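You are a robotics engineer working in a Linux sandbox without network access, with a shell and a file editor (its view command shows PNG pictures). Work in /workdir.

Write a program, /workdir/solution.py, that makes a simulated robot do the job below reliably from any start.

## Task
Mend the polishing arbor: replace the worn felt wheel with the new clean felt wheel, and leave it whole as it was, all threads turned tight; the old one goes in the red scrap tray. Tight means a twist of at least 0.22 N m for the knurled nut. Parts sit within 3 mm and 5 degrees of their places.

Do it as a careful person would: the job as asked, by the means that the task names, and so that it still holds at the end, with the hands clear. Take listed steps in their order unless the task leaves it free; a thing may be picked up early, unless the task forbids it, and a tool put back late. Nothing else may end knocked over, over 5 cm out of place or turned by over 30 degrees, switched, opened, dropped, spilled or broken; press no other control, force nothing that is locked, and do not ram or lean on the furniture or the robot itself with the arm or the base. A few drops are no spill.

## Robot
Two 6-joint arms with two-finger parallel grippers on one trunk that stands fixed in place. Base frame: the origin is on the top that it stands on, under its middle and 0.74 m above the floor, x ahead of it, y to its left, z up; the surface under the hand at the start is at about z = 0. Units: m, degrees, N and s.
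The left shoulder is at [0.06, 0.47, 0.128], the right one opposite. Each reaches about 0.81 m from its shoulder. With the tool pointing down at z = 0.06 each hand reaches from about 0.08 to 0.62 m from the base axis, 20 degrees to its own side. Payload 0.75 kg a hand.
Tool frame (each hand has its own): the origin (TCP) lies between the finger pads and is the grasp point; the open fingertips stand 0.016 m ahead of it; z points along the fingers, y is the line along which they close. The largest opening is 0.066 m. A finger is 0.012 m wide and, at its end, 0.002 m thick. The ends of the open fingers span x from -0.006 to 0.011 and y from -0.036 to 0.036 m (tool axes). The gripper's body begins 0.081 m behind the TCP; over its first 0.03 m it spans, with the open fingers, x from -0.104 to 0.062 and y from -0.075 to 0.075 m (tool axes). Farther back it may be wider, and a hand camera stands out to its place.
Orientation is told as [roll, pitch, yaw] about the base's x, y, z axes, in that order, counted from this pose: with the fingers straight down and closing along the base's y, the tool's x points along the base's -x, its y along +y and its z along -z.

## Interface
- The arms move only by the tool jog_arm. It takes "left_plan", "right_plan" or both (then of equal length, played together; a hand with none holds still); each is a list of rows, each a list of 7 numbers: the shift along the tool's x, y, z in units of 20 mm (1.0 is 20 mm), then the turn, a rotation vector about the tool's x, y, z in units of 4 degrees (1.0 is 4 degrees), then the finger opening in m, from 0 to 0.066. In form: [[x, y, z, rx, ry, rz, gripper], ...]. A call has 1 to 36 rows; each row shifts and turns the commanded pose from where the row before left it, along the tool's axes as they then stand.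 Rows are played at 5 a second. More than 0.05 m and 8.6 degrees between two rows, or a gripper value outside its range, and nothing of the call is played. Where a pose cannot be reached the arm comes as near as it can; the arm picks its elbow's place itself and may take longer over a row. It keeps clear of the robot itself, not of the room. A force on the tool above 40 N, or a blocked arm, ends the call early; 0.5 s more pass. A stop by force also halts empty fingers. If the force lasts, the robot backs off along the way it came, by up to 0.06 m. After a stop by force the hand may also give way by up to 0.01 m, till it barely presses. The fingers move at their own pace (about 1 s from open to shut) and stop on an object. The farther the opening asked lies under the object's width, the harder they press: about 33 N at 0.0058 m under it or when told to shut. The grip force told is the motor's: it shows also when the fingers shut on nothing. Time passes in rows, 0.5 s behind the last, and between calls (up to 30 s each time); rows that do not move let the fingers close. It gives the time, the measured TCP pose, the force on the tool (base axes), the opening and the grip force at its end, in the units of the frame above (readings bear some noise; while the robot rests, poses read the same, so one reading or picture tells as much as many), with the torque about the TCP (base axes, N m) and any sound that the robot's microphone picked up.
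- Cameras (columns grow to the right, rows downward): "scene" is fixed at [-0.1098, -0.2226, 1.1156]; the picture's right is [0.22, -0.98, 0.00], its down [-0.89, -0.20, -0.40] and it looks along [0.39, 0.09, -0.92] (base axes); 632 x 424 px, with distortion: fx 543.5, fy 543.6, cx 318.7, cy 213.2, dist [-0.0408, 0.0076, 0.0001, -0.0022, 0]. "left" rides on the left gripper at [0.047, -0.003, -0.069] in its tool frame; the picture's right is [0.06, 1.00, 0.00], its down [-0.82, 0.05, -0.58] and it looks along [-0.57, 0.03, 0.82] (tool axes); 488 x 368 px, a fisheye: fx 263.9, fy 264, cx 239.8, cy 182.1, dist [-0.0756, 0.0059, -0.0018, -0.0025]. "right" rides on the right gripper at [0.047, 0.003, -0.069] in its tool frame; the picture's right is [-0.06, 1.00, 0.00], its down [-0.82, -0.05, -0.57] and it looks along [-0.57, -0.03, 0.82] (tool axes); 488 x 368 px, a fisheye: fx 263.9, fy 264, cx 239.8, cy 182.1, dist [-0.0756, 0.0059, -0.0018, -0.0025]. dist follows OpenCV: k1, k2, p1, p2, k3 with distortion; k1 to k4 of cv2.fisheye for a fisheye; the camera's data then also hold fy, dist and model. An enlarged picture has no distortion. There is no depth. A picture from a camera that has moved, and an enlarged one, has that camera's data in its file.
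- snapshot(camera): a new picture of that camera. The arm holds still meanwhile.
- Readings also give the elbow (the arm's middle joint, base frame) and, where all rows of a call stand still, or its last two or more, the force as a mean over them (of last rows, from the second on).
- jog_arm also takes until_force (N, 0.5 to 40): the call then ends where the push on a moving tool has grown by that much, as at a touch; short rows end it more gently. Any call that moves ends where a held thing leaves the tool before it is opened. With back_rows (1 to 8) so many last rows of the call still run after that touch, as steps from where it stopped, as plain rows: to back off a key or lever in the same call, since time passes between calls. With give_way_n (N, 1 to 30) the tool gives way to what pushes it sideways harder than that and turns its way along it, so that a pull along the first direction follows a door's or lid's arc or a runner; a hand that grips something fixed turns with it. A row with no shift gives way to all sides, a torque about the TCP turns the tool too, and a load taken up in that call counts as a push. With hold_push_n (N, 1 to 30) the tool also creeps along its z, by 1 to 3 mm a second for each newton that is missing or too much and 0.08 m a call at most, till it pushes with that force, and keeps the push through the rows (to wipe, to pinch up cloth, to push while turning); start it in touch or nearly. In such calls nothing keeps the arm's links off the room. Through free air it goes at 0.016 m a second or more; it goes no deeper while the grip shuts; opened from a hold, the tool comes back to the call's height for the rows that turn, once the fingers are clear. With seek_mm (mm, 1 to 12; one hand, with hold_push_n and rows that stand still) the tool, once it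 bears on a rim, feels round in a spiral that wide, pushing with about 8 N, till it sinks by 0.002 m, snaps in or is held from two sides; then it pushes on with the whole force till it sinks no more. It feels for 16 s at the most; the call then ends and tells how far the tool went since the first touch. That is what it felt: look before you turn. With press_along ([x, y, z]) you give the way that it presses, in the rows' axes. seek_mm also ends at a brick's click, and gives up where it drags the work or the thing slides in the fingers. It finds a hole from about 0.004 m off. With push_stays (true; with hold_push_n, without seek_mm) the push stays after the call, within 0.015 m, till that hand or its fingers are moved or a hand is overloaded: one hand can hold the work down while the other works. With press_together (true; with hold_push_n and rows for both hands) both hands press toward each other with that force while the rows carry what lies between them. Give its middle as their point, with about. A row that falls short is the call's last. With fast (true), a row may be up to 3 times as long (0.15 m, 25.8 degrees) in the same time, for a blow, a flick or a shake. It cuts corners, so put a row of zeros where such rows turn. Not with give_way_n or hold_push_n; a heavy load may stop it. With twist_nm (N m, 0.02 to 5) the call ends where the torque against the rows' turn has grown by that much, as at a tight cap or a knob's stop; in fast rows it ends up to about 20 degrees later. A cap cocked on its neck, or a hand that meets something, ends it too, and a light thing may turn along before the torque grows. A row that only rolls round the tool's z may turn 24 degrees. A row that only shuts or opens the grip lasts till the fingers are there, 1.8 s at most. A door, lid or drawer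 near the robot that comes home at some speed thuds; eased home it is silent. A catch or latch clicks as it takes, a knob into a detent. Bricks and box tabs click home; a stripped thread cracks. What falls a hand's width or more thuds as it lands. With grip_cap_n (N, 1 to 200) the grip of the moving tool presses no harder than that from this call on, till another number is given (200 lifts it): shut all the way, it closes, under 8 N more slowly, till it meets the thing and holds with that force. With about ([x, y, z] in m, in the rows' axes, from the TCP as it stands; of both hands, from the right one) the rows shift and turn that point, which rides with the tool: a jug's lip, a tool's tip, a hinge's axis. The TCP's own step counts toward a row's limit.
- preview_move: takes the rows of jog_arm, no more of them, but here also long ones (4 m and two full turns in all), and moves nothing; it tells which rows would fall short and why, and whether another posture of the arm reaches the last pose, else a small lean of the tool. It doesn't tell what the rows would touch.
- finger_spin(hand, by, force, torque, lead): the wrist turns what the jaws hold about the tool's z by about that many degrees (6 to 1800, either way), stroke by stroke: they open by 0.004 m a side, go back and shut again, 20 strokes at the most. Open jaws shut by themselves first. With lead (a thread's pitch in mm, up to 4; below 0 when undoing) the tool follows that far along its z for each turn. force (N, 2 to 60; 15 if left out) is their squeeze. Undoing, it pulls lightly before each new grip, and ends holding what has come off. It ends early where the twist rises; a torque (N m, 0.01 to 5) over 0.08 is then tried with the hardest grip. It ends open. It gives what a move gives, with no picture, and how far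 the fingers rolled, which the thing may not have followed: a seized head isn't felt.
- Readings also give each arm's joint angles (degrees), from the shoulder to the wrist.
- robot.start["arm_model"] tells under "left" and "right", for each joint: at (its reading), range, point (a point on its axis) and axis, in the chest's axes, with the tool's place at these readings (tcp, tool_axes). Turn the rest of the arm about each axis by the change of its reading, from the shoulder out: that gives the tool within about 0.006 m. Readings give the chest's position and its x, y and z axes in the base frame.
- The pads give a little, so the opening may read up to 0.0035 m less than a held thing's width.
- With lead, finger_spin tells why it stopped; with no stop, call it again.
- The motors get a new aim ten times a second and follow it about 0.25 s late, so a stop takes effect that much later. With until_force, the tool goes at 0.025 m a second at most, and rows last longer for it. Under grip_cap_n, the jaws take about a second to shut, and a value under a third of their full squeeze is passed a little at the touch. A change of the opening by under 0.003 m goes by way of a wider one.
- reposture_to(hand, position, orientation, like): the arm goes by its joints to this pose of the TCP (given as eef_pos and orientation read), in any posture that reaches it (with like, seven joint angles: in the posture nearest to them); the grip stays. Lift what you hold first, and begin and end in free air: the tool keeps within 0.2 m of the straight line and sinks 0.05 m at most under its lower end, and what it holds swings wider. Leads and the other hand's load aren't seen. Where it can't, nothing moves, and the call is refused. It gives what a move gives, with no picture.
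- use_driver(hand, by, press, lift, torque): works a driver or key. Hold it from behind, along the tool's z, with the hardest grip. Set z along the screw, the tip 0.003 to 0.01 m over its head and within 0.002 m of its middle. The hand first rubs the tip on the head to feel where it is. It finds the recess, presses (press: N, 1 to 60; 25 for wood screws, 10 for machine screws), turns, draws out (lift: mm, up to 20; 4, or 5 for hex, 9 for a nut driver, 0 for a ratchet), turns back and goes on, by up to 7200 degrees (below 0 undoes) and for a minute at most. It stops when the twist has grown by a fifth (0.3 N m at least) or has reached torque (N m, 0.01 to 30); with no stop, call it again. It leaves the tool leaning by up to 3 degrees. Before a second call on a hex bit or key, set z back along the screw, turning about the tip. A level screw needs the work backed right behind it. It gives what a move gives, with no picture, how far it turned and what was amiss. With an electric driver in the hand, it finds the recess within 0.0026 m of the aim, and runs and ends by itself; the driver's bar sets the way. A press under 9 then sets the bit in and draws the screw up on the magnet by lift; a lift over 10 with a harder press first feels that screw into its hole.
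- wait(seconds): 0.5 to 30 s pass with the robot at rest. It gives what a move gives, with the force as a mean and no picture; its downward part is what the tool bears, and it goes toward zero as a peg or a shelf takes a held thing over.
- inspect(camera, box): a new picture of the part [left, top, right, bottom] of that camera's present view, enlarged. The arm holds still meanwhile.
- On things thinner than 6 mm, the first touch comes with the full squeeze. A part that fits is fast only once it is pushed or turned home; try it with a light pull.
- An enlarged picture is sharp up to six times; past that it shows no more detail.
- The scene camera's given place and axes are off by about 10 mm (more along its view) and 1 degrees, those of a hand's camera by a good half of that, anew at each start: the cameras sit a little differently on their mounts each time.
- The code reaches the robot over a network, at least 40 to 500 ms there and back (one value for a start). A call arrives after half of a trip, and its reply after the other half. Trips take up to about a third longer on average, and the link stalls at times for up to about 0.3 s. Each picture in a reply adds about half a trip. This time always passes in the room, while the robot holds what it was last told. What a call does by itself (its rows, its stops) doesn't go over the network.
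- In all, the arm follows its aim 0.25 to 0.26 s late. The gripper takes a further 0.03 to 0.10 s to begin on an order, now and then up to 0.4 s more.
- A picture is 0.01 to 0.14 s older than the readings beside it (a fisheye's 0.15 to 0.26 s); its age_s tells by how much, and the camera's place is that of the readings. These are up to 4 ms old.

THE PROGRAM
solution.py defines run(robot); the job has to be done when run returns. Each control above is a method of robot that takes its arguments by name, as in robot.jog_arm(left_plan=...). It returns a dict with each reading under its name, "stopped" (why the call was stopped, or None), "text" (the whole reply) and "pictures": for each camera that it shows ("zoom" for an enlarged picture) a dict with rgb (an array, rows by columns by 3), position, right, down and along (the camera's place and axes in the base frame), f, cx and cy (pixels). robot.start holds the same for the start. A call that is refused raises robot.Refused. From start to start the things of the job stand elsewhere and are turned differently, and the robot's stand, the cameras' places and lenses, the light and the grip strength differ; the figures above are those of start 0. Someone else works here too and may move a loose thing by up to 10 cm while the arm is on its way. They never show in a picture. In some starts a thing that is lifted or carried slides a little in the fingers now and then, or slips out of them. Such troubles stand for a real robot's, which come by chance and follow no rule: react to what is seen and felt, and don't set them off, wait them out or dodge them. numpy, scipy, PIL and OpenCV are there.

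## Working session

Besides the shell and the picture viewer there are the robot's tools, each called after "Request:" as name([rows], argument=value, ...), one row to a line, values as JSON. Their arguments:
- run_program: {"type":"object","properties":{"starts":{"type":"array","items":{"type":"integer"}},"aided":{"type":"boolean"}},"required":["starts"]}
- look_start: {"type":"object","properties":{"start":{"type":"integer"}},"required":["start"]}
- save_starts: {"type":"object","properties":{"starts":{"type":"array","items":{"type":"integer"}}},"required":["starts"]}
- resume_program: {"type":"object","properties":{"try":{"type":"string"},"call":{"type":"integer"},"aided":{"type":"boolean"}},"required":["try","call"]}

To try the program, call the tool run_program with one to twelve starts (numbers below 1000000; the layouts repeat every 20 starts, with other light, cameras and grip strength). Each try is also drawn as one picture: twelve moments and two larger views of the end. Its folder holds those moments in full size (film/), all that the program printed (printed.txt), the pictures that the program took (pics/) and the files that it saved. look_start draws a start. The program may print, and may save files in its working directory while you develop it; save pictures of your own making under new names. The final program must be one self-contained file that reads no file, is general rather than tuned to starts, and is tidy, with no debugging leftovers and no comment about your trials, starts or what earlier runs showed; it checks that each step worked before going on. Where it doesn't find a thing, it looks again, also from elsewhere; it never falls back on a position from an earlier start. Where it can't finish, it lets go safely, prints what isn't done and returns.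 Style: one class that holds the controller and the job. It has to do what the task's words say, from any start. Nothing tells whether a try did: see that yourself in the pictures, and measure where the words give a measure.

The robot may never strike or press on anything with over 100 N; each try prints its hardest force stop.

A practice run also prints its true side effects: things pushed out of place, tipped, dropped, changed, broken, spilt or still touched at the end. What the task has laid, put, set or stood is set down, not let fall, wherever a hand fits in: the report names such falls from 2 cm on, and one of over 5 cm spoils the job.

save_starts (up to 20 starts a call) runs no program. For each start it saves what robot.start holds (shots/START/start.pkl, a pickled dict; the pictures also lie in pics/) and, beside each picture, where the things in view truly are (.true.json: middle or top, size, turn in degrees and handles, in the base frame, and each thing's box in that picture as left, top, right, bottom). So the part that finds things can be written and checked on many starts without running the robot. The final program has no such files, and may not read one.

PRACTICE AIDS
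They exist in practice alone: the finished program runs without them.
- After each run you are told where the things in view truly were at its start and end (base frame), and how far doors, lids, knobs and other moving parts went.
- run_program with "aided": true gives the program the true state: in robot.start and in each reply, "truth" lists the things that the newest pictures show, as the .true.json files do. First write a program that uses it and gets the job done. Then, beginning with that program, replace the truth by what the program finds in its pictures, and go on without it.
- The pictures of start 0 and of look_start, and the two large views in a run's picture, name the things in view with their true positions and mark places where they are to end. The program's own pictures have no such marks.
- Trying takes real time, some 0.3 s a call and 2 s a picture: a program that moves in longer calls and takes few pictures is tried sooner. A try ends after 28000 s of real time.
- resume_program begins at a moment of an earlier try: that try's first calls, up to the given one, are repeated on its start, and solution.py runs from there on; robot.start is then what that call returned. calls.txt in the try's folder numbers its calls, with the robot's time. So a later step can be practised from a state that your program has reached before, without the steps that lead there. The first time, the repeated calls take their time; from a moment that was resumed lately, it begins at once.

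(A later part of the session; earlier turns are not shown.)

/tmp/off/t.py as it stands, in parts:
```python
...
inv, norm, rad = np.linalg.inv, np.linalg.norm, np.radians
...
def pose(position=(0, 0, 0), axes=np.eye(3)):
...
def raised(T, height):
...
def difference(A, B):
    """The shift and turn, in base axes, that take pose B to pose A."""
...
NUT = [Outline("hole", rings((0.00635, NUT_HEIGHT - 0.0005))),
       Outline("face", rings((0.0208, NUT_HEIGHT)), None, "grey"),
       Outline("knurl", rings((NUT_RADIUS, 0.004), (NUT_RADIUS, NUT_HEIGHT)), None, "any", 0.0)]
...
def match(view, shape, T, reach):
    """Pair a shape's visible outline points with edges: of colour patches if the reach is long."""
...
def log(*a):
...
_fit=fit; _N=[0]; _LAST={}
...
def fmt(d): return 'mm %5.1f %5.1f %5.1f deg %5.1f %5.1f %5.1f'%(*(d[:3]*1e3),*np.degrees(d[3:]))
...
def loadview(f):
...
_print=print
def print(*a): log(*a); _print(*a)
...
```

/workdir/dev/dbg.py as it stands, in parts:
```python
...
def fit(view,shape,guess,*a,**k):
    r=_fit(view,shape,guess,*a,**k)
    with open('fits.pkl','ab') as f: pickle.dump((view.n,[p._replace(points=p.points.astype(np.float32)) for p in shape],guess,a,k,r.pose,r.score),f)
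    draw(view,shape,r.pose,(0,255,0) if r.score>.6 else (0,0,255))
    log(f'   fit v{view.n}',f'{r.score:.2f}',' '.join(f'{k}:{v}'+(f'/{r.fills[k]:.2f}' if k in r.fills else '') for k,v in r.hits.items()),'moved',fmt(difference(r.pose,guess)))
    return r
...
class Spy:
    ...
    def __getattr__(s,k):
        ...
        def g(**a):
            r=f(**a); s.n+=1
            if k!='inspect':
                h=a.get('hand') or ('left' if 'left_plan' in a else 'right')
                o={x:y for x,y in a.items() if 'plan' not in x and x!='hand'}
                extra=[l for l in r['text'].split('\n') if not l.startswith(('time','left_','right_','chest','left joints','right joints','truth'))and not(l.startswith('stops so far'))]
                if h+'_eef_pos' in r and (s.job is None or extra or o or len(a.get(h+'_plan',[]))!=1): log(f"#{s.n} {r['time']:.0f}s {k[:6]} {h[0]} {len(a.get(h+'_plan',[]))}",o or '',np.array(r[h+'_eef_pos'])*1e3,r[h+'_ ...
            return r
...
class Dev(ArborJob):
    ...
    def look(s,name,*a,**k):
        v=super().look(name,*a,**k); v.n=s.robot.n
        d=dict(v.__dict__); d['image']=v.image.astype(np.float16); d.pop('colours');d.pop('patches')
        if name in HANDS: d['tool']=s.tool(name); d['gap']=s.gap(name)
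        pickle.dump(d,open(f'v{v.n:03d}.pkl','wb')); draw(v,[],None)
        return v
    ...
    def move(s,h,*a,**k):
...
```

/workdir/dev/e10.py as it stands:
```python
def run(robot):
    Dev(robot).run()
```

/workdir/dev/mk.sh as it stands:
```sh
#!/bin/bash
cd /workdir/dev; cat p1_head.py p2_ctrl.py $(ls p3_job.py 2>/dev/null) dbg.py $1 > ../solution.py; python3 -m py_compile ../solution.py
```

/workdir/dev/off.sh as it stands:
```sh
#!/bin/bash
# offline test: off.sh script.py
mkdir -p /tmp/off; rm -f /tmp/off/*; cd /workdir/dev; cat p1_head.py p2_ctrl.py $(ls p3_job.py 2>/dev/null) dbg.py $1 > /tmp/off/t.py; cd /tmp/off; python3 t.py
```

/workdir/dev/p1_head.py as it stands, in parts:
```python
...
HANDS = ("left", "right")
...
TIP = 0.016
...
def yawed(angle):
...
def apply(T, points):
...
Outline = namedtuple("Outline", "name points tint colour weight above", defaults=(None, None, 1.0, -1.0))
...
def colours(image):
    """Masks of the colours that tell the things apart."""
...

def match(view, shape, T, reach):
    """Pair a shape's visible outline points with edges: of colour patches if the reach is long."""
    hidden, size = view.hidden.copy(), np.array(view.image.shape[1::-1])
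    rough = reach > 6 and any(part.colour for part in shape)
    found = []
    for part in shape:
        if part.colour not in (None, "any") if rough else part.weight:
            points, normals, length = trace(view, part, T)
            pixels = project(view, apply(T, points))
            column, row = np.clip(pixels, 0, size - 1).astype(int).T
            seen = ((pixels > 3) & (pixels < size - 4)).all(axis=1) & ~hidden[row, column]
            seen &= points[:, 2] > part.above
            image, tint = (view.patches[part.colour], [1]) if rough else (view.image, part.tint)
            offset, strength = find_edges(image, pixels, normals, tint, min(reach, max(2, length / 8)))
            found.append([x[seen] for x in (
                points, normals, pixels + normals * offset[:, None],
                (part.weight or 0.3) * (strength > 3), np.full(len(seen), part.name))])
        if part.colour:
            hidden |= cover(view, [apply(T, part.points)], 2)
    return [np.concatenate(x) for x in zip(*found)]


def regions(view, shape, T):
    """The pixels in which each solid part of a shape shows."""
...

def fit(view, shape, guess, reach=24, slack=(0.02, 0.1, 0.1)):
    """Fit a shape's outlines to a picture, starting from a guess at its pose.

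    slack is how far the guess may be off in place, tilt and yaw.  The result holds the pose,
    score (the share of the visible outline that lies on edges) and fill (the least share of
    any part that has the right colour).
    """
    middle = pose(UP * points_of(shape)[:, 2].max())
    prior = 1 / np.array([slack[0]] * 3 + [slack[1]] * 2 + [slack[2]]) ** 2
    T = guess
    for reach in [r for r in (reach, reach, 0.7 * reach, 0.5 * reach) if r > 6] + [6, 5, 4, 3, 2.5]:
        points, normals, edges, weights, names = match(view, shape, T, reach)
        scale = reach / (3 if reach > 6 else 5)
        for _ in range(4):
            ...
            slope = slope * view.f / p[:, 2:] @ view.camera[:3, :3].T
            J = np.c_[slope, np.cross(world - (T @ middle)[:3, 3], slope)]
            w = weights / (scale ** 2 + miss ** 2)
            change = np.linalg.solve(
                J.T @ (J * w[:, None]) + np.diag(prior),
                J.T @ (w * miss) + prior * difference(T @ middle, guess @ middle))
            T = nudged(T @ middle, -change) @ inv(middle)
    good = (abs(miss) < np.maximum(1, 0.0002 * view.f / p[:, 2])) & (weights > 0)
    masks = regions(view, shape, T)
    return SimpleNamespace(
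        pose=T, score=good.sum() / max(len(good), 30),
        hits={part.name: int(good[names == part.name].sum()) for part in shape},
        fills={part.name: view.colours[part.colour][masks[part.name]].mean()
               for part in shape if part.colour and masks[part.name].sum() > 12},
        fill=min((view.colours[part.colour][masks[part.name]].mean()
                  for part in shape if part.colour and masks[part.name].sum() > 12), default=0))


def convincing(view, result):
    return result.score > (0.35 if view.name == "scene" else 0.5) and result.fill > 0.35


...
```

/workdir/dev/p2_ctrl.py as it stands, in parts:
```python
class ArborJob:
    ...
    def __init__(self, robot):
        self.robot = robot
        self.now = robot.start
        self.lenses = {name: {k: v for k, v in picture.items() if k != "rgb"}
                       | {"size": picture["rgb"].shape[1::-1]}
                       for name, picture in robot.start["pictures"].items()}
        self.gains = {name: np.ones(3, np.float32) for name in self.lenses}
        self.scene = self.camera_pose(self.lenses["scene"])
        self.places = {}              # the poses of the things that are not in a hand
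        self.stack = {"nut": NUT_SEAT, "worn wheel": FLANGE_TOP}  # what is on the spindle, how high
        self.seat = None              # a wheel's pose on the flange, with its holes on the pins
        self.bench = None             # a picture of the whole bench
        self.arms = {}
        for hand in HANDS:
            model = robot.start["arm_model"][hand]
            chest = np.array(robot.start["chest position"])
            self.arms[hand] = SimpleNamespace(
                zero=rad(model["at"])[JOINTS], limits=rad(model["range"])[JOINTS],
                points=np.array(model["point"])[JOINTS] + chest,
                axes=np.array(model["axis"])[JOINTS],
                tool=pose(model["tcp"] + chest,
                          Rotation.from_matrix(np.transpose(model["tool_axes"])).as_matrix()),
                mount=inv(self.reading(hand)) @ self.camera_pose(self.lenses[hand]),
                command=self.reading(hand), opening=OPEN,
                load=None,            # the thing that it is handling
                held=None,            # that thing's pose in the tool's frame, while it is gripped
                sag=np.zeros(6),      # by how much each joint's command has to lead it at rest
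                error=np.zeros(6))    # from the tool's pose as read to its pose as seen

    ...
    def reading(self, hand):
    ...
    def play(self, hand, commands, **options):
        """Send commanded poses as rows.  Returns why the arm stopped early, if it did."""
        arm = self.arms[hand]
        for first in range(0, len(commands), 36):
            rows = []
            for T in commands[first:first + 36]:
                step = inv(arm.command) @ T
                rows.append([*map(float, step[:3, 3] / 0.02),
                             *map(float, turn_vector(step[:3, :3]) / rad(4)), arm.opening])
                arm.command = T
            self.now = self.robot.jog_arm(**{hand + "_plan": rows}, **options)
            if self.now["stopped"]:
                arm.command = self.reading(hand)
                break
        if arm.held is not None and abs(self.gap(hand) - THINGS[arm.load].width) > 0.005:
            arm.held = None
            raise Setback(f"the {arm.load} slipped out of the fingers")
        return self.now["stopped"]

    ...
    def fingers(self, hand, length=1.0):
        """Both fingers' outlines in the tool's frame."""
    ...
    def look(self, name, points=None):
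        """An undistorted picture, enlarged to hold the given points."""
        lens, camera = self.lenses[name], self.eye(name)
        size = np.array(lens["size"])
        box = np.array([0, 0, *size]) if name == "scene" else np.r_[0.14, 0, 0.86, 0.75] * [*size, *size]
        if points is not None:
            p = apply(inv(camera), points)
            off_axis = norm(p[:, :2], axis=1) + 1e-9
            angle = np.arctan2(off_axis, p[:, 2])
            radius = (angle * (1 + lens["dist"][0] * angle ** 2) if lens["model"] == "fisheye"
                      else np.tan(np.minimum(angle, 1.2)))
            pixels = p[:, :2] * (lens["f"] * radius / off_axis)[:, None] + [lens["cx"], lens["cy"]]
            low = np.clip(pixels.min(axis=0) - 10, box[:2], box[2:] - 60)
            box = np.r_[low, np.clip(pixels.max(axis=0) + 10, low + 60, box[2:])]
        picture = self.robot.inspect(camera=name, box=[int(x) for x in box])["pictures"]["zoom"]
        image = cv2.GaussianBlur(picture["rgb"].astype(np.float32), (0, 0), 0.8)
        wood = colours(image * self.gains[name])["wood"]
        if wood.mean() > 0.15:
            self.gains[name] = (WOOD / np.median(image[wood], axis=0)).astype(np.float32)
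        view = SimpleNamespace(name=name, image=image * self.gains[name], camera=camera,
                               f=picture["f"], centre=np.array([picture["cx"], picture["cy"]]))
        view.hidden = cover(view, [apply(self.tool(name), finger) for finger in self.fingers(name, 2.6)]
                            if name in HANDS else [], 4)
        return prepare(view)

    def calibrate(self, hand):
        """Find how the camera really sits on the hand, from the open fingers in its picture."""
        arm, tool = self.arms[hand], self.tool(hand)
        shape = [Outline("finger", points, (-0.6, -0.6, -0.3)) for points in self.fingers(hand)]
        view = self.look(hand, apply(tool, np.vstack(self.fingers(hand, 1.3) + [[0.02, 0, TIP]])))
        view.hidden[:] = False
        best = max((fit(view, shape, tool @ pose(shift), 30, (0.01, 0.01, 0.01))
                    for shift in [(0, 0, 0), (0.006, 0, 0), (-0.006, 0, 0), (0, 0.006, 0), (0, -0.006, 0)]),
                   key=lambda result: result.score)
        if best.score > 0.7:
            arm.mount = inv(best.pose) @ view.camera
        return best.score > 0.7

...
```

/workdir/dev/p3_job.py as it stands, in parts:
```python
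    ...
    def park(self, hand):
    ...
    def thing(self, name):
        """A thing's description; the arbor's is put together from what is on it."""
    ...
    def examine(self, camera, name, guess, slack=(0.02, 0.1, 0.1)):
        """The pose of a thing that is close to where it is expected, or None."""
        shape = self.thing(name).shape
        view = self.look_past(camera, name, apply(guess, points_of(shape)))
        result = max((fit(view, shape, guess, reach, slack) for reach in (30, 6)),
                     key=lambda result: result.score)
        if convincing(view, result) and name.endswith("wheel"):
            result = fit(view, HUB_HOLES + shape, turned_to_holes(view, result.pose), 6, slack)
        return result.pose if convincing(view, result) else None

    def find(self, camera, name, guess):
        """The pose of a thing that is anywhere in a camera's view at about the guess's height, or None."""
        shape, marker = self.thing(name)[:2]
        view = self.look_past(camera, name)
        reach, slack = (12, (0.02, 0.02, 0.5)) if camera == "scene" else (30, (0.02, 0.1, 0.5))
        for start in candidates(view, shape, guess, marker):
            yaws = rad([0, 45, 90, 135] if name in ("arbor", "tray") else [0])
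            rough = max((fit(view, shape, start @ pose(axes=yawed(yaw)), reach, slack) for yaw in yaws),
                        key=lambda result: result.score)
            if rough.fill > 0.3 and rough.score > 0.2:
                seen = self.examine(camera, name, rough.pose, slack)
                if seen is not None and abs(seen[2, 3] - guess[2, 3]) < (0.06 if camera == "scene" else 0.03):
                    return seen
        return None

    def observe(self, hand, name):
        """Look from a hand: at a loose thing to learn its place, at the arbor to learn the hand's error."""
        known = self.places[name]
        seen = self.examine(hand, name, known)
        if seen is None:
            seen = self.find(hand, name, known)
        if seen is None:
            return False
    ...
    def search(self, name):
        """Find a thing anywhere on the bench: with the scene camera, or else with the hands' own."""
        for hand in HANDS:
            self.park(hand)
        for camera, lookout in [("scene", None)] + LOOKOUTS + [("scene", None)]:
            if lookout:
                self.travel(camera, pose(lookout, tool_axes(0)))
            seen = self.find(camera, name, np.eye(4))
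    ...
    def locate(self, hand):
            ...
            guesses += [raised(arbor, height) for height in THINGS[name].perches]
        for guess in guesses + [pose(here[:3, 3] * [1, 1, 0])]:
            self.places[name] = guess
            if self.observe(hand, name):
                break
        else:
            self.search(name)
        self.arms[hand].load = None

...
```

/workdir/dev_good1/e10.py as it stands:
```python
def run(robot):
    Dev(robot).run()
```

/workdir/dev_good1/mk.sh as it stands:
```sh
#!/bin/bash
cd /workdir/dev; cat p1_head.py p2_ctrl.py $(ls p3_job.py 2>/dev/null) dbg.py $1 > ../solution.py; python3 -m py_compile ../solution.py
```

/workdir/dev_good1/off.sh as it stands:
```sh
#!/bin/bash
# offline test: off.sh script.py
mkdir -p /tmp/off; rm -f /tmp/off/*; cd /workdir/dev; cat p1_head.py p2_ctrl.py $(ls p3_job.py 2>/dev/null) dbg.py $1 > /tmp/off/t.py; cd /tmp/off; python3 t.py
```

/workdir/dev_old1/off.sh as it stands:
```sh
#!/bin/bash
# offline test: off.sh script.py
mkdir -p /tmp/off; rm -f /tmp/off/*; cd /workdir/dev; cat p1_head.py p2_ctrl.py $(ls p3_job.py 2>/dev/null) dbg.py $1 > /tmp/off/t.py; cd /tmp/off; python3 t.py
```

```bash
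cd /workdir/runs; sed -n '248,258p' 023_start109/calls.txt; grep -n -B3 -A6 "fit v253" 023_start109/log.txt | cut -c1-170 | head -14; ls 023_start109/pics | head -5; ls 023_start109/pics | grep -E "^25[0-4]"; for d in 023_*; do python3 - $d <<'E'
import sys,re,numpy as np
d=sys.argv[1]
L=[l.split() for l in open(d+'/calls.txt') if re.match(r'\d+ ',l)]
dt=[float(b[1])-float(a[1]) for a,b in zip(L,L[1:]) if b[3]=='inspect' and a[3]!='inspect']
low=[l for l in open(d+'/log.txt') if l.startswith('LOWER nut')]
print(d,'inspect dt %.2f'%np.mean(dt),[l.split()[-1] for l in low])
E
done
```

```text
248 309.8 s jog_arm
249 310.6 s jog_arm
250 310.7 s inspect
251 313.1 s jog_arm
252 313.9 s jog_arm
253 314.0 s inspect
254 314.4 s inspect
255 315.7 s jog_arm
256 316.5 s jog_arm
257 317.3 s jog_arm
258 318.1 s jog_arm
399-   fit v250 0.85 stud:0 hub:55/0.81 felt:156/0.96 screw:37 plate:112/0.90 moved mm  -0.2  -0.2   1.1 deg   0.0   0.1  -0.3
400-#251 313s jog_ar l 7  [301.7  15.7 177.2] [1.3, 1.9, 81.6] F [8.6, -15.5, 2.5] M 0.04 g 0.041 32.8 head pan, tilt: [-15.2, 52.0]
401-#252 314s jog_ar l 1  [301.6  15.9 159.9] [1.2, 2.1, 81.9] F [9.1, -15.2, 1.1] M 0.0 g 0.041 32.6 head pan, tilt: [-15.2, 52.0]
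402:   fit v253 0.86 stud:0 hub:61/0.76 felt:153/0.94 screw:36 plate:97/0.91 moved mm  -1.5  -2.0  -3.1 deg  -0.2   0.4   0.1
403:   fit v253 0.82 stud:0 hub:59/0.76 felt:147/0.94 screw:36 plate:90/0.91 moved mm  -1.5  -1.9  -3.1 deg  -0.2   0.5   0.1
404-   fit v254 0.84 hole:58 face:164/0.94 knurl:0/1.00 moved mm   4.5  -1.2   3.5 deg  -0.1  -0.1   0.7
405-   fit v254 0.24 hole:10 face:57/0.92 knurl:0/1.00 moved mm   4.6   1.3   0.8 deg   3.3 -12.8   2.3
406-HOLD True nut mm   0.6  -4.7  -3.5 deg   0.1   0.1  -0.7 pos [ 1.3  0.1 16.5]
407-#255 316s jog_ar l 2  [301.2  17.1 145.4] [1.3, 2.2, 81.5] F [9.3, -14.8, 0.7] M 0.0 g 0.0408 31.9 head pan, tilt: [-15.2, 52.0]
408-#256 316s jog_ar l 1  [300.5  17.  145.2] [1.5, 2.3, 81.6] F [4.3, -9.0, -1.4] M 0.01 g 0.0407 32.1 head pan, tilt: [-15.2, 52.0]
409-#257 317s jog_ar l 1  [301.1  16.8 145.6] [1.5, 2.5, 81.6] F [4.9, -8.3, -0.3] M -0.03 g 0.0407 31.8 head pan, tilt: [-15.2, 52.0]
000_left.json
000_left.png
000_right.json
000_right.png
000_scene.json
252_zoom.json
252_zoom.png
253_zoom.json
253_zoom.png
023_start100 inspect dt 0.26 ['0.3/15', '-0.2/13']
023_start101 inspect dt 0.15 ['0.4/15']
023_start102 inspect dt 0.11 ['0.6/11', '0.7/13']
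023_start105 inspect dt 0.46 ['-1.0/13', '-0.1/14']
023_start109 inspect dt 0.12 ['0.5/12', '2.3/12', '3.2/14']
023_start113 inspect dt 0.15 ['0.7/11', '-0.2/13']
023_start114 inspect dt 0.21 ['-0.1/20', '0.2/16']
023_start115 inspect dt 0.10 ['3.8/13', '3.6/13', '2.9/12', '3.4/13', '3.3/10', '2.1/10']
023_start116 inspect dt 0.18 ['-0.3/11', '0.7/12']
023_start117 inspect dt 0.20 ['0.1/10', '-0.4/9', '-0.4/16']
023_start118 inspect dt 0.28 ['-0.9/20', '-0.6/14']
023_start119 inspect dt 0.20 ['-0.4/10', '0.0/14']
```

```bash
cd /workdir; cat > dev/t32.py <<'E'
import time
from multiprocessing import Pool
cases=[c for c in pickle.load(open('/workdir/dev/nutcases.pkl','rb')) if c[4]>0.6]
rng=np.random.default_rng(0)
onstud=[c for c in cases if 0.11<c[3][2,3]<0.132]; other=[c for c in cases if not 0.11<c[3][2,3]<0.132]
sel=[onstud[i] for i in rng.choice(len(onstud),110,replace=False)]+[other[i] for i in rng.choice(len(other),50,replace=False)]+[c for c in cases if '109' in c[0] and c[1]>270]
EDGE=[p._replace(colour=None) for p in NUT]
def work(c):
    d,n,g,T,s,h,old=c
    v=loadview(f'{d}/v{n:03d}.pkl'); rng=np.random.default_rng(n)
    out=[]
    for size in (0.002,0.004):
        u=rng.normal(size=3); u*=size/norm(u)
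        G=pose(T[:3,3]+u,g[:3,:3]); res={}
        res['c30']=_fit(v,NUT,G,30); res['6']=_fit(v,NUT,G,6)
        res['e30']=_fit(v,EDGE,G,30); res['e15']=_fit(v,EDGE,G,15)
        res['c30e']=_fit(v,EDGE,pose(res['c30'].pose[:3,3],G[:3,:3]),15)
        for k,z in (('z+',.0025),('z-',-.0025)): res[k]=_fit(v,NUT,raised(G,z),6)
        out.append({k:(r.score,norm(difference(r.pose,T)[:3]),r.hits['hole'],r.hits['face']) for k,r in res.items()})
    return out
if __name__=='__main__':
    t=time.time()
    with Pool(2) as p: R=p.map(work,sel)
    pickle.dump(R,open('/workdir/dev/t32.pkl','wb'))
    for combo in (['c30'],['6'],['e30'],['e15'],['c30e'],['c30','6'],['c30','6','e30'],['c30','6','e15'],['c30','6','e30','e15'],['c30','6','c30e'],['c30','6','z+','z-'],['c30','6','e30','z+','z-']):
        line=[]
        for i in (0,1):
            b=np.array([max((r[i][k] for k in combo)) for r in R])
            line.append('ok %.3f wrong-accepted %.3f'%((b[:,1]<0.001).mean(),((b[:,1]>=0.001)&(b[:,0]>0.5)).mean()))
        _print(combo,line)
    _print(time.time()-t)
E
OMP_NUM_THREADS=1 dev/off.sh t32.py
```

```text
['c30'] ['ok 0.825 wrong-accepted 0.018', 'ok 0.735 wrong-accepted 0.024']
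['6'] ['ok 0.343 wrong-accepted 0.108', 'ok 0.066 wrong-accepted 0.006']
['e30'] ['ok 0.964 wrong-accepted 0.000', 'ok 0.916 wrong-accepted 0.006']
['e15'] ['ok 0.976 wrong-accepted 0.000', 'ok 0.693 wrong-accepted 0.042']
['c30e'] ['ok 0.922 wrong-accepted 0.006', 'ok 0.934 wrong-accepted 0.000']
['c30', '6'] ['ok 0.861 wrong-accepted 0.018', 'ok 0.741 wrong-accepted 0.024']
['c30', '6', 'e30'] ['ok 0.976 wrong-accepted 0.000', 'ok 0.898 wrong-accepted 0.012']
['c30', '6', 'e15'] ['ok 0.982 wrong-accepted 0.000', 'ok 0.813 wrong-accepted 0.030']
['c30', '6', 'e30', 'e15'] ['ok 0.988 wrong-accepted 0.000', 'ok 0.904 wrong-accepted 0.006']
['c30', '6', 'c30e'] ['ok 0.940 wrong-accepted 0.012', 'ok 0.940 wrong-accepted 0.006']
['c30', '6', 'z+', 'z-'] ['ok 0.892 wrong-accepted 0.042', 'ok 0.735 wrong-accepted 0.024']
['c30', '6', 'e30', 'z+', 'z-'] ['ok 0.970 wrong-accepted 0.000', 'ok 0.898 wrong-accepted 0.012']
92.51389360427856
```

```bash
cd /workdir/dev; python3 - <<'E'
s=open('p1_head.py').read()
s=s.replace('''def match(view, shape, T, reach):
    """Pair a shape's visible outline points with edges: of colour patches if the reach is long."""
    hidden, size = view.hidden.copy(), np.array(view.image.shape[1::-1])
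    rough = reach > 6 and any(part.colour for part in shape)
    found = []
''','''def match(view, shape, T, reach, rough):
    """Pair a shape's visible outline points with edges: if rough, those of colour patches."""
    hidden, size = view.hidden.copy(), np.array(view.image.shape[1::-1])
    found = []
''')
s=s.replace('def fit(view, shape, guess, reach=24, slack=(0.02, 0.1, 0.1)):','def fit(view, shape, guess, reach, slack, by_colour=False):')
s=s.replace('match(view, shape, T, reach)\n        scale','match(view, shape, T, reach, by_colour and reach > 6)\n        scale')
s=s.replace('''        hits={part.name: int(good[names == part.name].sum()) for part in shape},
''','''        hits={part.name: int(good[names == part.name].sum()) for part in shape},
        counts={part.name: int((names == part.name).sum()) for part in shape},
''')
open('p1_head.py','w').write(s)
s=open('p3_job.py').read()
s=s.replace('''        result = max((fit(view, shape, guess, reach, slack) for reach in (30, 6)),
                     key=lambda result: result.score)
''','''        rough = fit(view, shape, guess, 30, slack, by_colour=True)
        starts = (guess, 30), (guess, 6), (pose(rough.pose[:3, 3], guess[:3, :3]), 15)
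        result = best_of([rough] + [fit(view, shape, *start, slack) for start in starts])
''')
s=s.replace('''            rough = max((fit(view, shape, start @ pose(axes=yawed(yaw)), reach, slack) for yaw in yaws),
                        key=lambda result: result.score)
''','''            rough = best_of(fit(view, shape, start @ pose(axes=yawed(yaw)), reach, slack, by_colour=True)
                            for yaw in yaws)
''')
open('p3_job.py','w').write(s)
s=open('p1_head.py').read()
s=s.replace('''def convincing(view, result):''','''def best_of(results):
    return max(results, key=lambda result: result.score)


def convincing(view, result):''')
open('p1_head.py','w').write(s)
s=open('p2_ctrl.py').read()
s=s.replace('''        best = max((fit(view, shape, tool @ pose(shift), 30, (0.01, 0.01, 0.01))
                    for shift in [(0, 0, 0), (0.006, 0, 0), (-0.006, 0, 0), (0, 0.006, 0), (0, -0.006, 0)]),
                   key=lambda result: result.score)
''','''        shifts = (0, 0, 0), (0.006, 0, 0), (-0.006, 0, 0), (0, 0.006, 0), (0, -0.006, 0)
        best = best_of(fit(view, shape, tool @ pose(shift), 30, (0.01, 0.01, 0.01)) for shift in shifts)
''')
open('p2_ctrl.py','w').write(s)
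E
cat > t33.py <<'E'
import glob,time
from multiprocessing import Pool
def loadfits(d):
    out=[]
    with open(d+'/fits.pkl','rb') as f:
        while True:
            try: out.append(pickle.load(f))
            except EOFError: break
    return out
def kind(shape):
    n=[p.name for p in shape]
    if 'plate' in n: return 'arbor:'+'+'.join(x for x in ('face','felt','flange') if x in n)+('C' if any(p.colour=='pale' for p in shape) else '')
    if 'felt' in n: return 'clean' if any(p.colour=='pale' for p in shape) else 'worn'
    return {'hole':'nut'}.get(n[0],n[0])
def work(d):
    fits=loadfits(d); cases=[]; nn=0
    for i,(n,shape,guess,a,k,T,score) in enumerate(fits[:-1]):
        nx=fits[i+1]
        if a and a[0]==30 and nx[0]==n and nx[3][0]==6 and np.allclose(nx[2],guess) and shape[0].name!='finger':
            if kind(shape)=='nut':
                nn+=1
                if nn%4 and not ('109' in d or '115' in d): continue
            v=loadview(f'{d}/v{n:03d}.pkl'); slack=a[1]
            shape=[p._replace(points=p.points.astype(float)) for p in shape]
            rough=_fit(v,shape,guess,30,slack,by_colour=True)
            rs=[rough]+[_fit(v,shape,*st,slack) for st in ((guess,6),(guess,30),(pose(rough.pose[:3,3],guess[:3,:3]),15))]
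            cases.append((d,n,v.name,kind(shape),guess,rs))
    return cases
if __name__=='__main__':
    ds=sorted(glob.glob('/workdir/runs/021_*')+glob.glob('/workdir/runs/023_*'))
    t=time.time()
    with Pool(2) as p: cases=sum(p.map(work,ds),[])
    pickle.dump(cases,open('/workdir/dev/t33.pkl','wb')); _print(len(cases),time.time()-t)
E
OMP_NUM_THREADS=1 ./off.sh t33.py
cat > t34.py <<'E'
import collections
cases=pickle.load(open('/workdir/dev/t33.pkl','rb'))
G=collections.defaultdict(list)
for c in cases: G[(c[3],c[2]=='scene')].append(c)
for key,cs in sorted(G.items()):
    ok=0;gain=0;diffs=[];shares=collections.defaultdict(list);sc=[]
    for d,n,cam,k,g,rs in cs:
        v=SimpleNamespace(name=cam); old=best_of(rs[:2]); new=best_of(rs)
        if convincing(v,new):
            ok+=1; sc.append(new.score)
            if not convincing(v,old): gain+=1
            else:
                df=difference(new.pose,old.pose)
                if norm(df[:3])>0.0015: diffs.append('%s:%d %.2f>%.2f %.1fmm'%(d[-3:],n,old.score,new.score,norm(df[:3])*1e3))
            for p in new.hits:
                if new.counts[p]>=15: shares[p].append(new.hits[p]/new.counts[p])
        elif convincing(v,old): _print('LOST',d,n)
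    _print(key,len(cs),'ok',ok,'gained',gain,'score',np.percentile(sc,[0,5,50]).round(2) if sc else '',{p:np.percentile(x,[0,3,50]).round(2).tolist() for p,x in shares.items()})
    if diffs: _print('     ',len(diffs),diffs[:8])
E
./off.sh t34.py
```

```text
1010 181.0962519645691
('arbor:face+felt', False) 86 ok 80 gained 8 score [0.62 0.64 0.74] {'hole': [0.33, 0.45, 0.81], 'face': [0.28, 0.32, 0.5], 'hub': [0.22, 0.28, 0.6], 'felt': [0.68, 0.82, 0.88], 'screw': [0.56, 0.6, 0.73], 'plate': [0.72, 0.75, 0.83]}
('arbor:face+felt', True) 24 ok 24 gained 0 score [0.71 0.84 0.88] {'hole': [0.75, 0.75, 0.91], 'face': [0.7, 0.72, 0.86], 'hub': [0.62, 0.66, 0.77], 'felt': [0.63, 0.79, 0.91], 'screw': [0.78, 0.82, 0.92], 'plate': [0.75, 0.75, 0.88]}
('arbor:face+feltC', False) 4 ok 4 gained 0 score [0.61 0.62 0.66] {'hole': [0.29, 0.31, 0.49], 'face': [0.1, 0.1, 0.11], 'hub': [0.74, 0.74, 0.75], 'felt': [0.88, 0.89, 0.91], 'screw': [0.54, 0.54, 0.61], 'plate': [0.84, 0.84, 0.86]}
('arbor:felt', False) 48 ok 48 gained 0 score [0.67 0.71 0.8 ] {'stud': [0.0, 0.03, 0.2], 'hub': [0.51, 0.6, 0.79], 'felt': [0.78, 0.82, 0.9], 'screw': [0.5, 0.6, 0.85], 'plate': [0.67, 0.71, 0.85]}
('arbor:feltC', False) 56 ok 36 gained 0 score [0.59 0.61 0.64] {'stud': [0.0, 0.0, 0.08], 'hub': [0.42, 0.42, 0.48], 'felt': [0.69, 0.7, 0.73], 'screw': [0.56, 0.58, 0.69], 'plate': [0.76, 0.78, 0.86]}
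('arbor:flange', False) 60 ok 60 gained 0 score [0.74 0.75 0.78] {'stud': [0.07, 0.08, 0.12], 'flange': [0.8, 0.8, 0.88], 'screw': [0.64, 0.67, 0.78], 'plate': [0.77, 0.77, 0.84]}
('clean', False) 227 ok 223 gained 0 score [0.58 0.78 0.87] {'hub': [0.69, 0.74, 0.84], 'felt': [0.51, 0.73, 0.9]}
('clean', True) 25 ok 25 gained 0 score [0.56 0.82 0.87] {'hub': [0.5, 0.69, 0.84], 'felt': [0.59, 0.73, 0.88]}
('nut', False) 252 ok 215 gained 12 score [0.51 0.67 0.81] {'hole': [0.1, 0.22, 0.67], 'face': [0.6, 0.72, 0.87]}
('nut', True) 4 ok 0 gained 0 score  {}
('tray', False) 24 ok 24 gained 0 score [0.67 0.69 0.72] {'tray': [0.67, 0.69, 0.72]}
      2 ['rt5:126 0.66>0.73 6.2mm', '105:124 0.70>0.72 10.4mm']
('tray', True) 24 ok 24 gained 0 score [0.52 0.58 0.69] {'tray': [0.52, 0.56, 0.69]}
      2 ['rt3:10 0.63>0.69 2.0mm', 'rt5:10 0.53>0.58 9.7mm']
('worn', False) 176 ok 176 gained 0 score [0.75 0.79 0.85] {'hub': [0.58, 0.66, 0.8], 'felt': [0.8, 0.81, 0.9]}
```

```bash
cd /workdir/dev; cat > t35.py <<'E'
cases=pickle.load(open('/workdir/dev/t33.pkl','rb'))
for d,n,cam,k,g,rs in cases:
    if k!='nut': continue
    new=best_of(rs); v=SimpleNamespace(name=cam)
    sh=new.hits['hole']/max(new.counts['hole'],1)
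    if (convincing(v,new) and sh<0.48) or (not convincing(v,new) and new.score>0.4): _print(d[-8:],n,cam,'%.2f'%new.score,'hole %d/%d'%(new.hits['hole'],new.counts['hole']),'fill %.2f'%new.fill,'z %.1f'%(new.pose[2,3]*1e3),fmt(difference(new.pose,g)))
E
./off.sh t35.py
```

```text
_start12 45 left 0.73 hole 37/86 fill 1.00 z 121.0 mm   0.7  -0.3  -0.1 deg  -0.0  -0.2   0.3
1_start7 43 left 0.76 hole 35/84 fill 1.00 z 120.8 mm  -0.1  -0.1  -0.2 deg  -0.0   0.1  -0.1
1_start7 71 left 0.74 hole 35/84 fill 0.99 z 126.4 mm  -0.4   0.2  -0.3 deg  -0.0   0.0   0.5
1_start7 198 left 0.78 hole 14/66 fill 0.91 z -0.1 mm  -0.0  -0.4  -0.3 deg  -0.1  -0.5   0.1
1_start8 42 left 0.73 hole 33/85 fill 1.00 z 120.9 mm  -0.1  -0.1   0.1 deg  -0.0   0.1  -0.6
1_start8 73 left 0.75 hole 35/85 fill 1.00 z 126.2 mm   0.3   0.0  -0.1 deg  -0.0   0.0   0.3
start102 284 right 0.81 hole 40/84 fill 1.00 z 120.7 mm  -0.2  -0.4  -0.0 deg  -0.1  -0.0  -0.9
start105 248 right 0.64 hole 34/84 fill 1.00 z 123.6 mm  -0.3   0.0  -0.5 deg   0.7   0.3  -0.4
start109 273 left 0.60 hole 11/82 fill 0.91 z 159.6 mm  -0.1  -0.0  -0.0 deg  -0.3   0.1   0.3
start109 285 left 0.53 hole 8/81 fill 0.90 z 154.7 mm  -0.2  -1.2  -0.4 deg  -4.3   0.6  -0.0
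start109 295 left 0.59 hole 11/82 fill 0.90 z 156.2 mm  -0.1  -0.1  -0.0 deg  -0.4   0.3  -0.6
start109 311 left 0.54 hole 11/81 fill 0.90 z 153.7 mm  -0.1  -0.1   0.1 deg  -0.8   0.3  -0.1
start109 329 left 0.59 hole 9/80 fill 0.91 z 152.8 mm  -0.1  -0.0  -0.0 deg  -0.3   0.1  -0.2
start109 340 left 0.64 hole 18/80 fill 0.91 z 153.3 mm   0.0   0.0   0.0 deg  -0.0  -0.3   0.1
start109 347 left 0.54 hole 15/82 fill 0.91 z 153.2 mm  -0.4  -0.4  -0.1 deg  -1.8   1.4   0.5
start109 348 left 0.47 hole 9/88 fill 0.90 z 123.4 mm  -0.4  -0.2   0.7 deg   0.2   0.3   1.9
start109 349 left 0.47 hole 0/0 fill 0.01 z 134.1 mm   9.6 -10.9   3.5 deg  -1.4   4.4  -7.5
start109 361 left 0.51 hole 24/87 fill 0.98 z 121.8 mm  -0.8   0.6   4.8 deg   0.1  -0.7  -1.3
start115 238 right 0.74 hole 39/88 fill 0.99 z 129.1 mm  -0.8  -0.1   3.5 deg  -0.2   0.0   0.6
start115 240 right 0.45 hole 20/82 fill 0.90 z 153.9 mm   0.1   0.2   0.3 deg   1.0  -0.5  -0.9
start115 241 right 0.64 hole 0/0 fill 0.85 z 133.2 mm -21.9  -3.6 -13.0 deg   1.3  -9.5  17.7
start115 247 right 0.76 hole 22/85 fill 0.95 z 178.1 mm   0.1  -0.1  -0.1 deg  -0.1  -0.4  -0.3
start115 316 right 0.75 hole 37/87 fill 1.00 z 129.1 mm  -0.7   0.1   3.5 deg  -0.1   0.1  -1.4
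start115 324 right 0.78 hole 40/85 fill 1.00 z 127.5 mm   0.7   0.1  -0.2 deg   0.1  -0.2  -2.2
```

```bash
cd /workdir/dev; python3 - <<'E'
s=open('p1_head.py').read()
old=s[s.index("    masks = regions(view, shape, T)\n    return SimpleNamespace("):s.index("def best_of")]
s=s.replace(old,'''    masks = regions(view, shape, T)
    fills = [view.colours[part.colour][masks[part.name]].mean()
             for part in shape if part.colour and masks[part.name].sum() > 12]
    return SimpleNamespace(
        pose=T, score=good.sum() / max(len(good), 30), fill=min(fills, default=0),
        scores={part.name: good[names == part.name].sum() / max(sum(names == part.name), 15)
                for part in shape})


''')
s=s.replace('''    score (the share of the visible outline that lies on edges) and fill (the least share of
    any part that has the right colour).''','''    score (the share of the visible outline that lies on edges), scores (the same for each
    part) and fill (the least share of any part that has the right colour).''')
s=s.replace('''    return result.score > (0.35 if view.name == "scene" else 0.5) and result.fill > 0.35
''','''    """Whether a fit shows the thing.  Any grey disc could pass for the nut, but for its hole."""
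    return (result.score > (0.35 if view.name == "scene" else 0.5) and result.fill > 0.35
            and result.scores.get("hole", 1) > 0.15)
''')
open('p1_head.py','w').write(s)

s=open('p2_ctrl.py').read()
s=s.replace('''        self.now = robot.start
''','''        self.now = robot.start
        self.at_rest = True
''')
s=s.replace('''            self.now = self.robot.jog_arm(**{hand + "_plan": rows}, **options)
''','''            self.now, self.at_rest = self.robot.jog_arm(**{hand + "_plan": rows}, **options), False
''')
s=s.replace('''        """An undistorted picture, enlarged to hold the given points."""
''','''        """An undistorted picture, enlarged to hold the given points."""
        if not self.at_rest:  # pictures lag behind the readings
            self.now, self.at_rest = self.robot.wait(seconds=0.5), True
''')
s=s.replace('''        arm, tool = self.arms[hand], self.tool(hand)
        shape = [Outline("finger", points, (-0.6, -0.6, -0.3)) for points in self.fingers(hand)]
        view = self.look(hand, apply(tool, np.vstack(self.fingers(hand, 1.3) + [[0.02, 0, TIP]])))
        view.hidden[:] = False
''','''        view = self.look(hand, apply(self.tool(hand), np.vstack(self.fingers(hand, 1.3) + [[0.02, 0, TIP]])))
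        view.hidden[:] = False
        arm, tool = self.arms[hand], self.tool(hand)
        shape = [Outline("finger", points, (-0.6, -0.6, -0.3)) for points in self.fingers(hand)]
''')
open('p2_ctrl.py','w').write(s)

s=open('p3_job.py').read()
s=s.replace('''    def observe(self, hand, name):
        """Look from a hand: at a loose thing to learn its place, at the arbor to learn the hand's error."""
        known = self.places[name]
''','''    def observe(self, hand, name, guess=None):
        """Look from a hand: at a loose thing to learn its place, at the arbor to learn the hand's error."""
        known = self.places[name] if guess is None else guess
''')
s=s.replace('''            self.park(hand)
        for camera, lookout in [("scene", None)]''','''            self.park(hand)
        if name in self.stack and self.examine("scene", name, self.places[name]) is not None:
            return
        for camera, lookout in [("scene", None)]''')
s=s.replace('''        for guess in guesses + [pose(here[:3, 3] * [1, 1, 0])]:
            self.places[name] = guess
            if self.observe(hand, name):
                break
        else:
            self.search(name)
''','''        guesses.append(pose(here[:3, 3] * [1, 1, 0]))
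        if not any(self.observe(hand, name, guess) for guess in guesses):
            self.move(hand, raised(here, 0.04))
            if not any(self.observe(hand, name, guess) for guess in guesses):
                self.search(name)
''')
open('p3_job.py','w').write(s)

s=open('dbg.py').read()
s=s.replace('''' '.join(f'{k}:{v}'+(f'/{r.fills[k]:.2f}' if k in r.fills else '') for k,v in r.hits.items())''','''' '.join(f'{k}:{v:.2f}' for k,v in r.scores.items() if v),'fill %.2f'%r.fill''')
s=s.replace('''        v=super().look(name,*a,**k); v.n=s.robot.n
''','''        b=s.reading(name) if name in HANDS and not s.at_rest else None
        v=super().look(name,*a,**k); v.n=s.robot.n
        if b is not None: log('CREEP',fmt(difference(s.reading(name),b)))
''')
s=s.replace("if k!='inspect':","if k not in ('inspect','wait'):")
open('dbg.py','w').write(s)
E
cat > e12.py <<'E'
class Dev2(Dev):
    def scrap_worn_wheel(s):
        if not getattr(s,'_tested',0):
            s._tested=1; old=s.places['nut']; s.search('nut'); print('SEARCH nut',fmt(difference(s.places['nut'],old)))
        super().scrap_worn_wheel()
def run(robot):
    Dev2(robot).run()
E
./mk.sh e12.py
```

```text
(no output)
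```

Request:
run_program(starts=[109,115,120,121])

```text
start 109: the program ran to its end; ended at 478 s after 330 calls; force stops 0; side effects: none; picture: runs/024_start109/film.png
truly, at the start (base frame, m): clean felt wheel middle [0.338, 0.172, 0.022], turned -17.0 degrees; knurled nut middle [0.305, 0.02, 0.126], turned -90.0 degrees; worn felt wheel middle [0.305, 0.02, 0.095], turned -90.0 degrees; felt scrap top [0.31, -0.21, 0.004], turned -93.0 degrees; red scrap tray middle [0.31, -0.21, 0.015], turned -93.0 degrees; leaflet middle [0.559, 0.044, 0.133], turned -87.0 degrees
truly, at the end (base frame, m): clean felt wheel middle [0.305, 0.02, 0.095], turned -91.0 degrees; knurled nut middle [0.305, 0.02, 0.126], turned 147.0 degrees; worn felt wheel middle [0.312, -0.206, 0.026], turned -107.0 degrees; felt scrap top [0.311, -0.209, 0.004], turned -93.0 degrees; red scrap tray middle [0.311, -0.209, 0.015], turned -93.0 degrees
SEARCH nut mm   1.7   1.4   1.6 deg  -0.0   0.8 -123.7
Done: the clean wheel is on, its nut is tight, and the worn wheel is in the tray.

start 115: the program ran to its end; ended at 488 s after 339 calls; force stops 0; side effects: none; picture: runs/024_start115/film.png
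truly, at the start (base frame, m): clean felt wheel middle [0.106, 0.135, 0.022], turned -170.0 degrees; knurled nut middle [0.205, -0.03, 0.126], turned -90.0 degrees; worn felt wheel middle [0.205, -0.03, 0.095], turned -90.0 degrees; felt scrap top [0.21, -0.26, 0.004], turned -93.0 degrees; red scrap tray middle [0.21, -0.26, 0.015], turned -93.0 degrees; leaflet middle [0.481, 0.013, 0.133], turned -99.0 degrees
truly, at the end (base frame, m): clean felt wheel middle [0.205, -0.03, 0.095], turned -89.0 degrees; knurled nut middle [0.205, -0.03, 0.126], turned 161.0 degrees; worn felt wheel middle [0.211, -0.261, 0.026], turned -109.0 degrees; felt scrap top [0.21, -0.26, 0.004], turned -93.0 degrees; red scrap tray middle [0.21, -0.26, 0.015], turned -93.0 degrees
SEARCH nut mm  -2.2  -0.0   0.1 deg  -0.4   1.3 -171.9
Done: the clean wheel is on, its nut is tight, and the worn wheel is in the tray.

start 120: the program ran to its end; ended at 525 s after 342 calls; force stops 0; side effects: none; picture: runs/024_start120/film.png
truly, at the start (base frame, m): clean felt wheel middle [0.128, 0.16, 0.022], turned -9.0 degrees; knurled nut middle [0.305, 0.12, 0.126], turned -90.0 degrees; worn felt wheel middle [0.305, 0.12, 0.095], turned -90.0 degrees; felt scrap top [0.31, -0.11, 0.004], turned -93.0 degrees; red scrap tray middle [0.31, -0.11, 0.015], turned -93.0 degrees; leaflet middle [0.537, 0.221, 0.133], turned -86.0 degrees
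truly, at the end (base frame, m): clean felt wheel middle [0.305, 0.12, 0.095], turned 90.0 degrees; knurled nut middle [0.305, 0.12, 0.126], turned 149.0 degrees; worn felt wheel middle [0.312, -0.114, 0.026], turned -102.0 degrees; felt scrap top [0.31, -0.11, 0.004], turned -93.0 degrees; leaflet middle [0.537, 0.221, 0.133], turned -86.0 degrees; red scrap tray middle [0.31, -0.11, 0.015], turned -93.0 degrees
SEARCH nut mm   1.3  -0.6   0.6 deg  -1.4  -0.1 -164.0
Done: the clean wheel is on, its nut is tight, and the worn wheel is in the tray.

start 121: the program ran to its end; ended at 543 s after 347 calls; force stops 0; side effects: none; picture: runs/024_start121/film.png
truly, at the start (base frame, m): clean felt wheel middle [0.343, 0.282, 0.022], turned 26.0 degrees; knurled nut middle [0.255, 0.07, 0.126], turned -90.0 degrees; worn felt wheel middle [0.255, 0.07, 0.095], turned -90.0 degrees; felt scrap top [0.26, -0.16, 0.004], turned -93.0 degrees; red scrap tray middle [0.26, -0.16, 0.015], turned -93.0 degrees; leaflet middle [0.549, 0.107, 0.133], turned -89.0 degrees
truly, at the end (base frame, m): clean felt wheel middle [0.255, 0.07, 0.095], turned -91.0 degrees; knurled nut middle [0.255, 0.07, 0.126], turned 116.0 degrees; worn felt wheel middle [0.261, -0.157, 0.026], turned -103.0 degrees; felt scrap top [0.261, -0.158, 0.004], turned -93.0 degrees; red scrap tray middle [0.261, -0.158, 0.015], turned -93.0 degrees
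SEARCH nut mm  -4.4   2.7   0.8 deg   1.5  -0.6 -123.2
Done: the clean wheel is on, its nut is tight, and the worn wheel is in the tray.
```

```bash
cd /workdir/runs; for d in 024_*; do echo == $d; grep -E "^LOWER" $d/log.txt | awk '{printf "%s %s .. %s %s | ", $2,$3,$(NF-1),$NF} END {print ""}'; grep "NOTE nut" $d/log.txt | tail -2 | cut -c1-50 | tr '\n' ' '; echo; grep TWIST $d/log.txt | tail -12 | awk '{printf "%s@%s ",$2,$4}'; echo; grep CREEP $d/log.txt | awk '{d=sqrt($3*$3+$4*$4+$5*$5); if(d>m)m=d; s+=d; n++} END {print "creep mean",s/n,"max",m}'; grep -c scene $d/calls.txt; ls $d/*scene.png | wc -l; done
```

```text
== 024_start109
nut 12.5/2 .. 1.0/2 -0.8/9 | worn wheel .. -0.7/9 -1.2/12 | clean wheel .. -0.0/8 -0.1/14 | nut 5.6/-1 .. -0.4/11 -0.4/13 | 
NOTE nut [300.3  17.8 116.7] tilt 0.2 yaw 7.5 stac NOTE nut [299.9  17.9 117. ] tilt 0.5 yaw 6.5 stac 
0.05@-144 0.06@-144 0.06@-144 0.07@-144 0.08@-144 0.05@-144 0.15@102 0.35@102 0.38@101 0.38@99 0.41@98 
creep mean 0.443964 max 1.45602
0
9
== 024_start115
nut 12.3/2 .. 1.3/4 1.3/17 | worn wheel .. 2.0/9 1.6/17 | clean wheel .. -0.3/12 -0.3/14 | nut 1.1/1 .. -0.1/6 -0.1/13 | 
NOTE nut [208.1 -24.8 117.2] tilt 0.1 yaw 1.3 stac NOTE nut [208.6 -25.1 115.8] tilt 2.4 yaw -1.3 sta 
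0.09@-141 0.06@-142 0.03@-142 0.04@-142 0.09@-142 0.08@-142 -0.11@100 0.13@100 0.35@100 0.39@99 0.43@97 
creep mean 0.458507 max 1.62481
0
9
== 024_start120
nut 13.8/3 .. 2.0/2 0.2/14 | worn wheel .. -0.0/4 -0.2/6 | clean wheel .. 20.4/12 17.9/14 | clean wheel .. 0.1/8 0.0/13 | nut 2.5/2 .. -0.5/5 -0.5/13 | 
NOTE nut [310.6 124.2 116.8] tilt 0.2 yaw 0.5 stac NOTE nut [310.5 124.2 116.5] tilt 0.2 yaw 0.9 stac 
0.06@-150 0.01@-149 0.07@-149 0.00@-149 -0.08@100 0.12@100 0.31@99 0.32@98 0.32@96 0.37@95 0.39@93 0.42@92 
creep mean 0.425595 max 1.93907
0
9
== 024_start121
nut 13.7/3 .. 0.0/7 -0.4/16 | worn wheel .. -0.7/6 -0.9/12 | clean wheel .. 0.3/13 0.0/18 | nut 2.4/2 .. 0.2/9 0.2/16 | 
NOTE nut [261.7  75.4 117. ] tilt 0.3 yaw -1.0 sta NOTE nut [261.6  75.2 116.1] tilt 0.5 yaw 1.9 stac 
0.08@-148 0.08@-148 0.08@-148 0.03@-148 0.05@-147 -0.13@103 0.14@103 0.33@102 0.38@102 0.39@100 0.36@98 0.46@98 
creep mean 0.418772 max 1.34907
0
9
```

```bash
cd /workdir; rm -rf runs/00* runs/01[0-9]*; dev/mk.sh e10.py; rm -rf dev_good2; mkdir dev_good2; cp dev/p?_*.py dev/dbg.py dev_good2/
```

```text
(no output)
```

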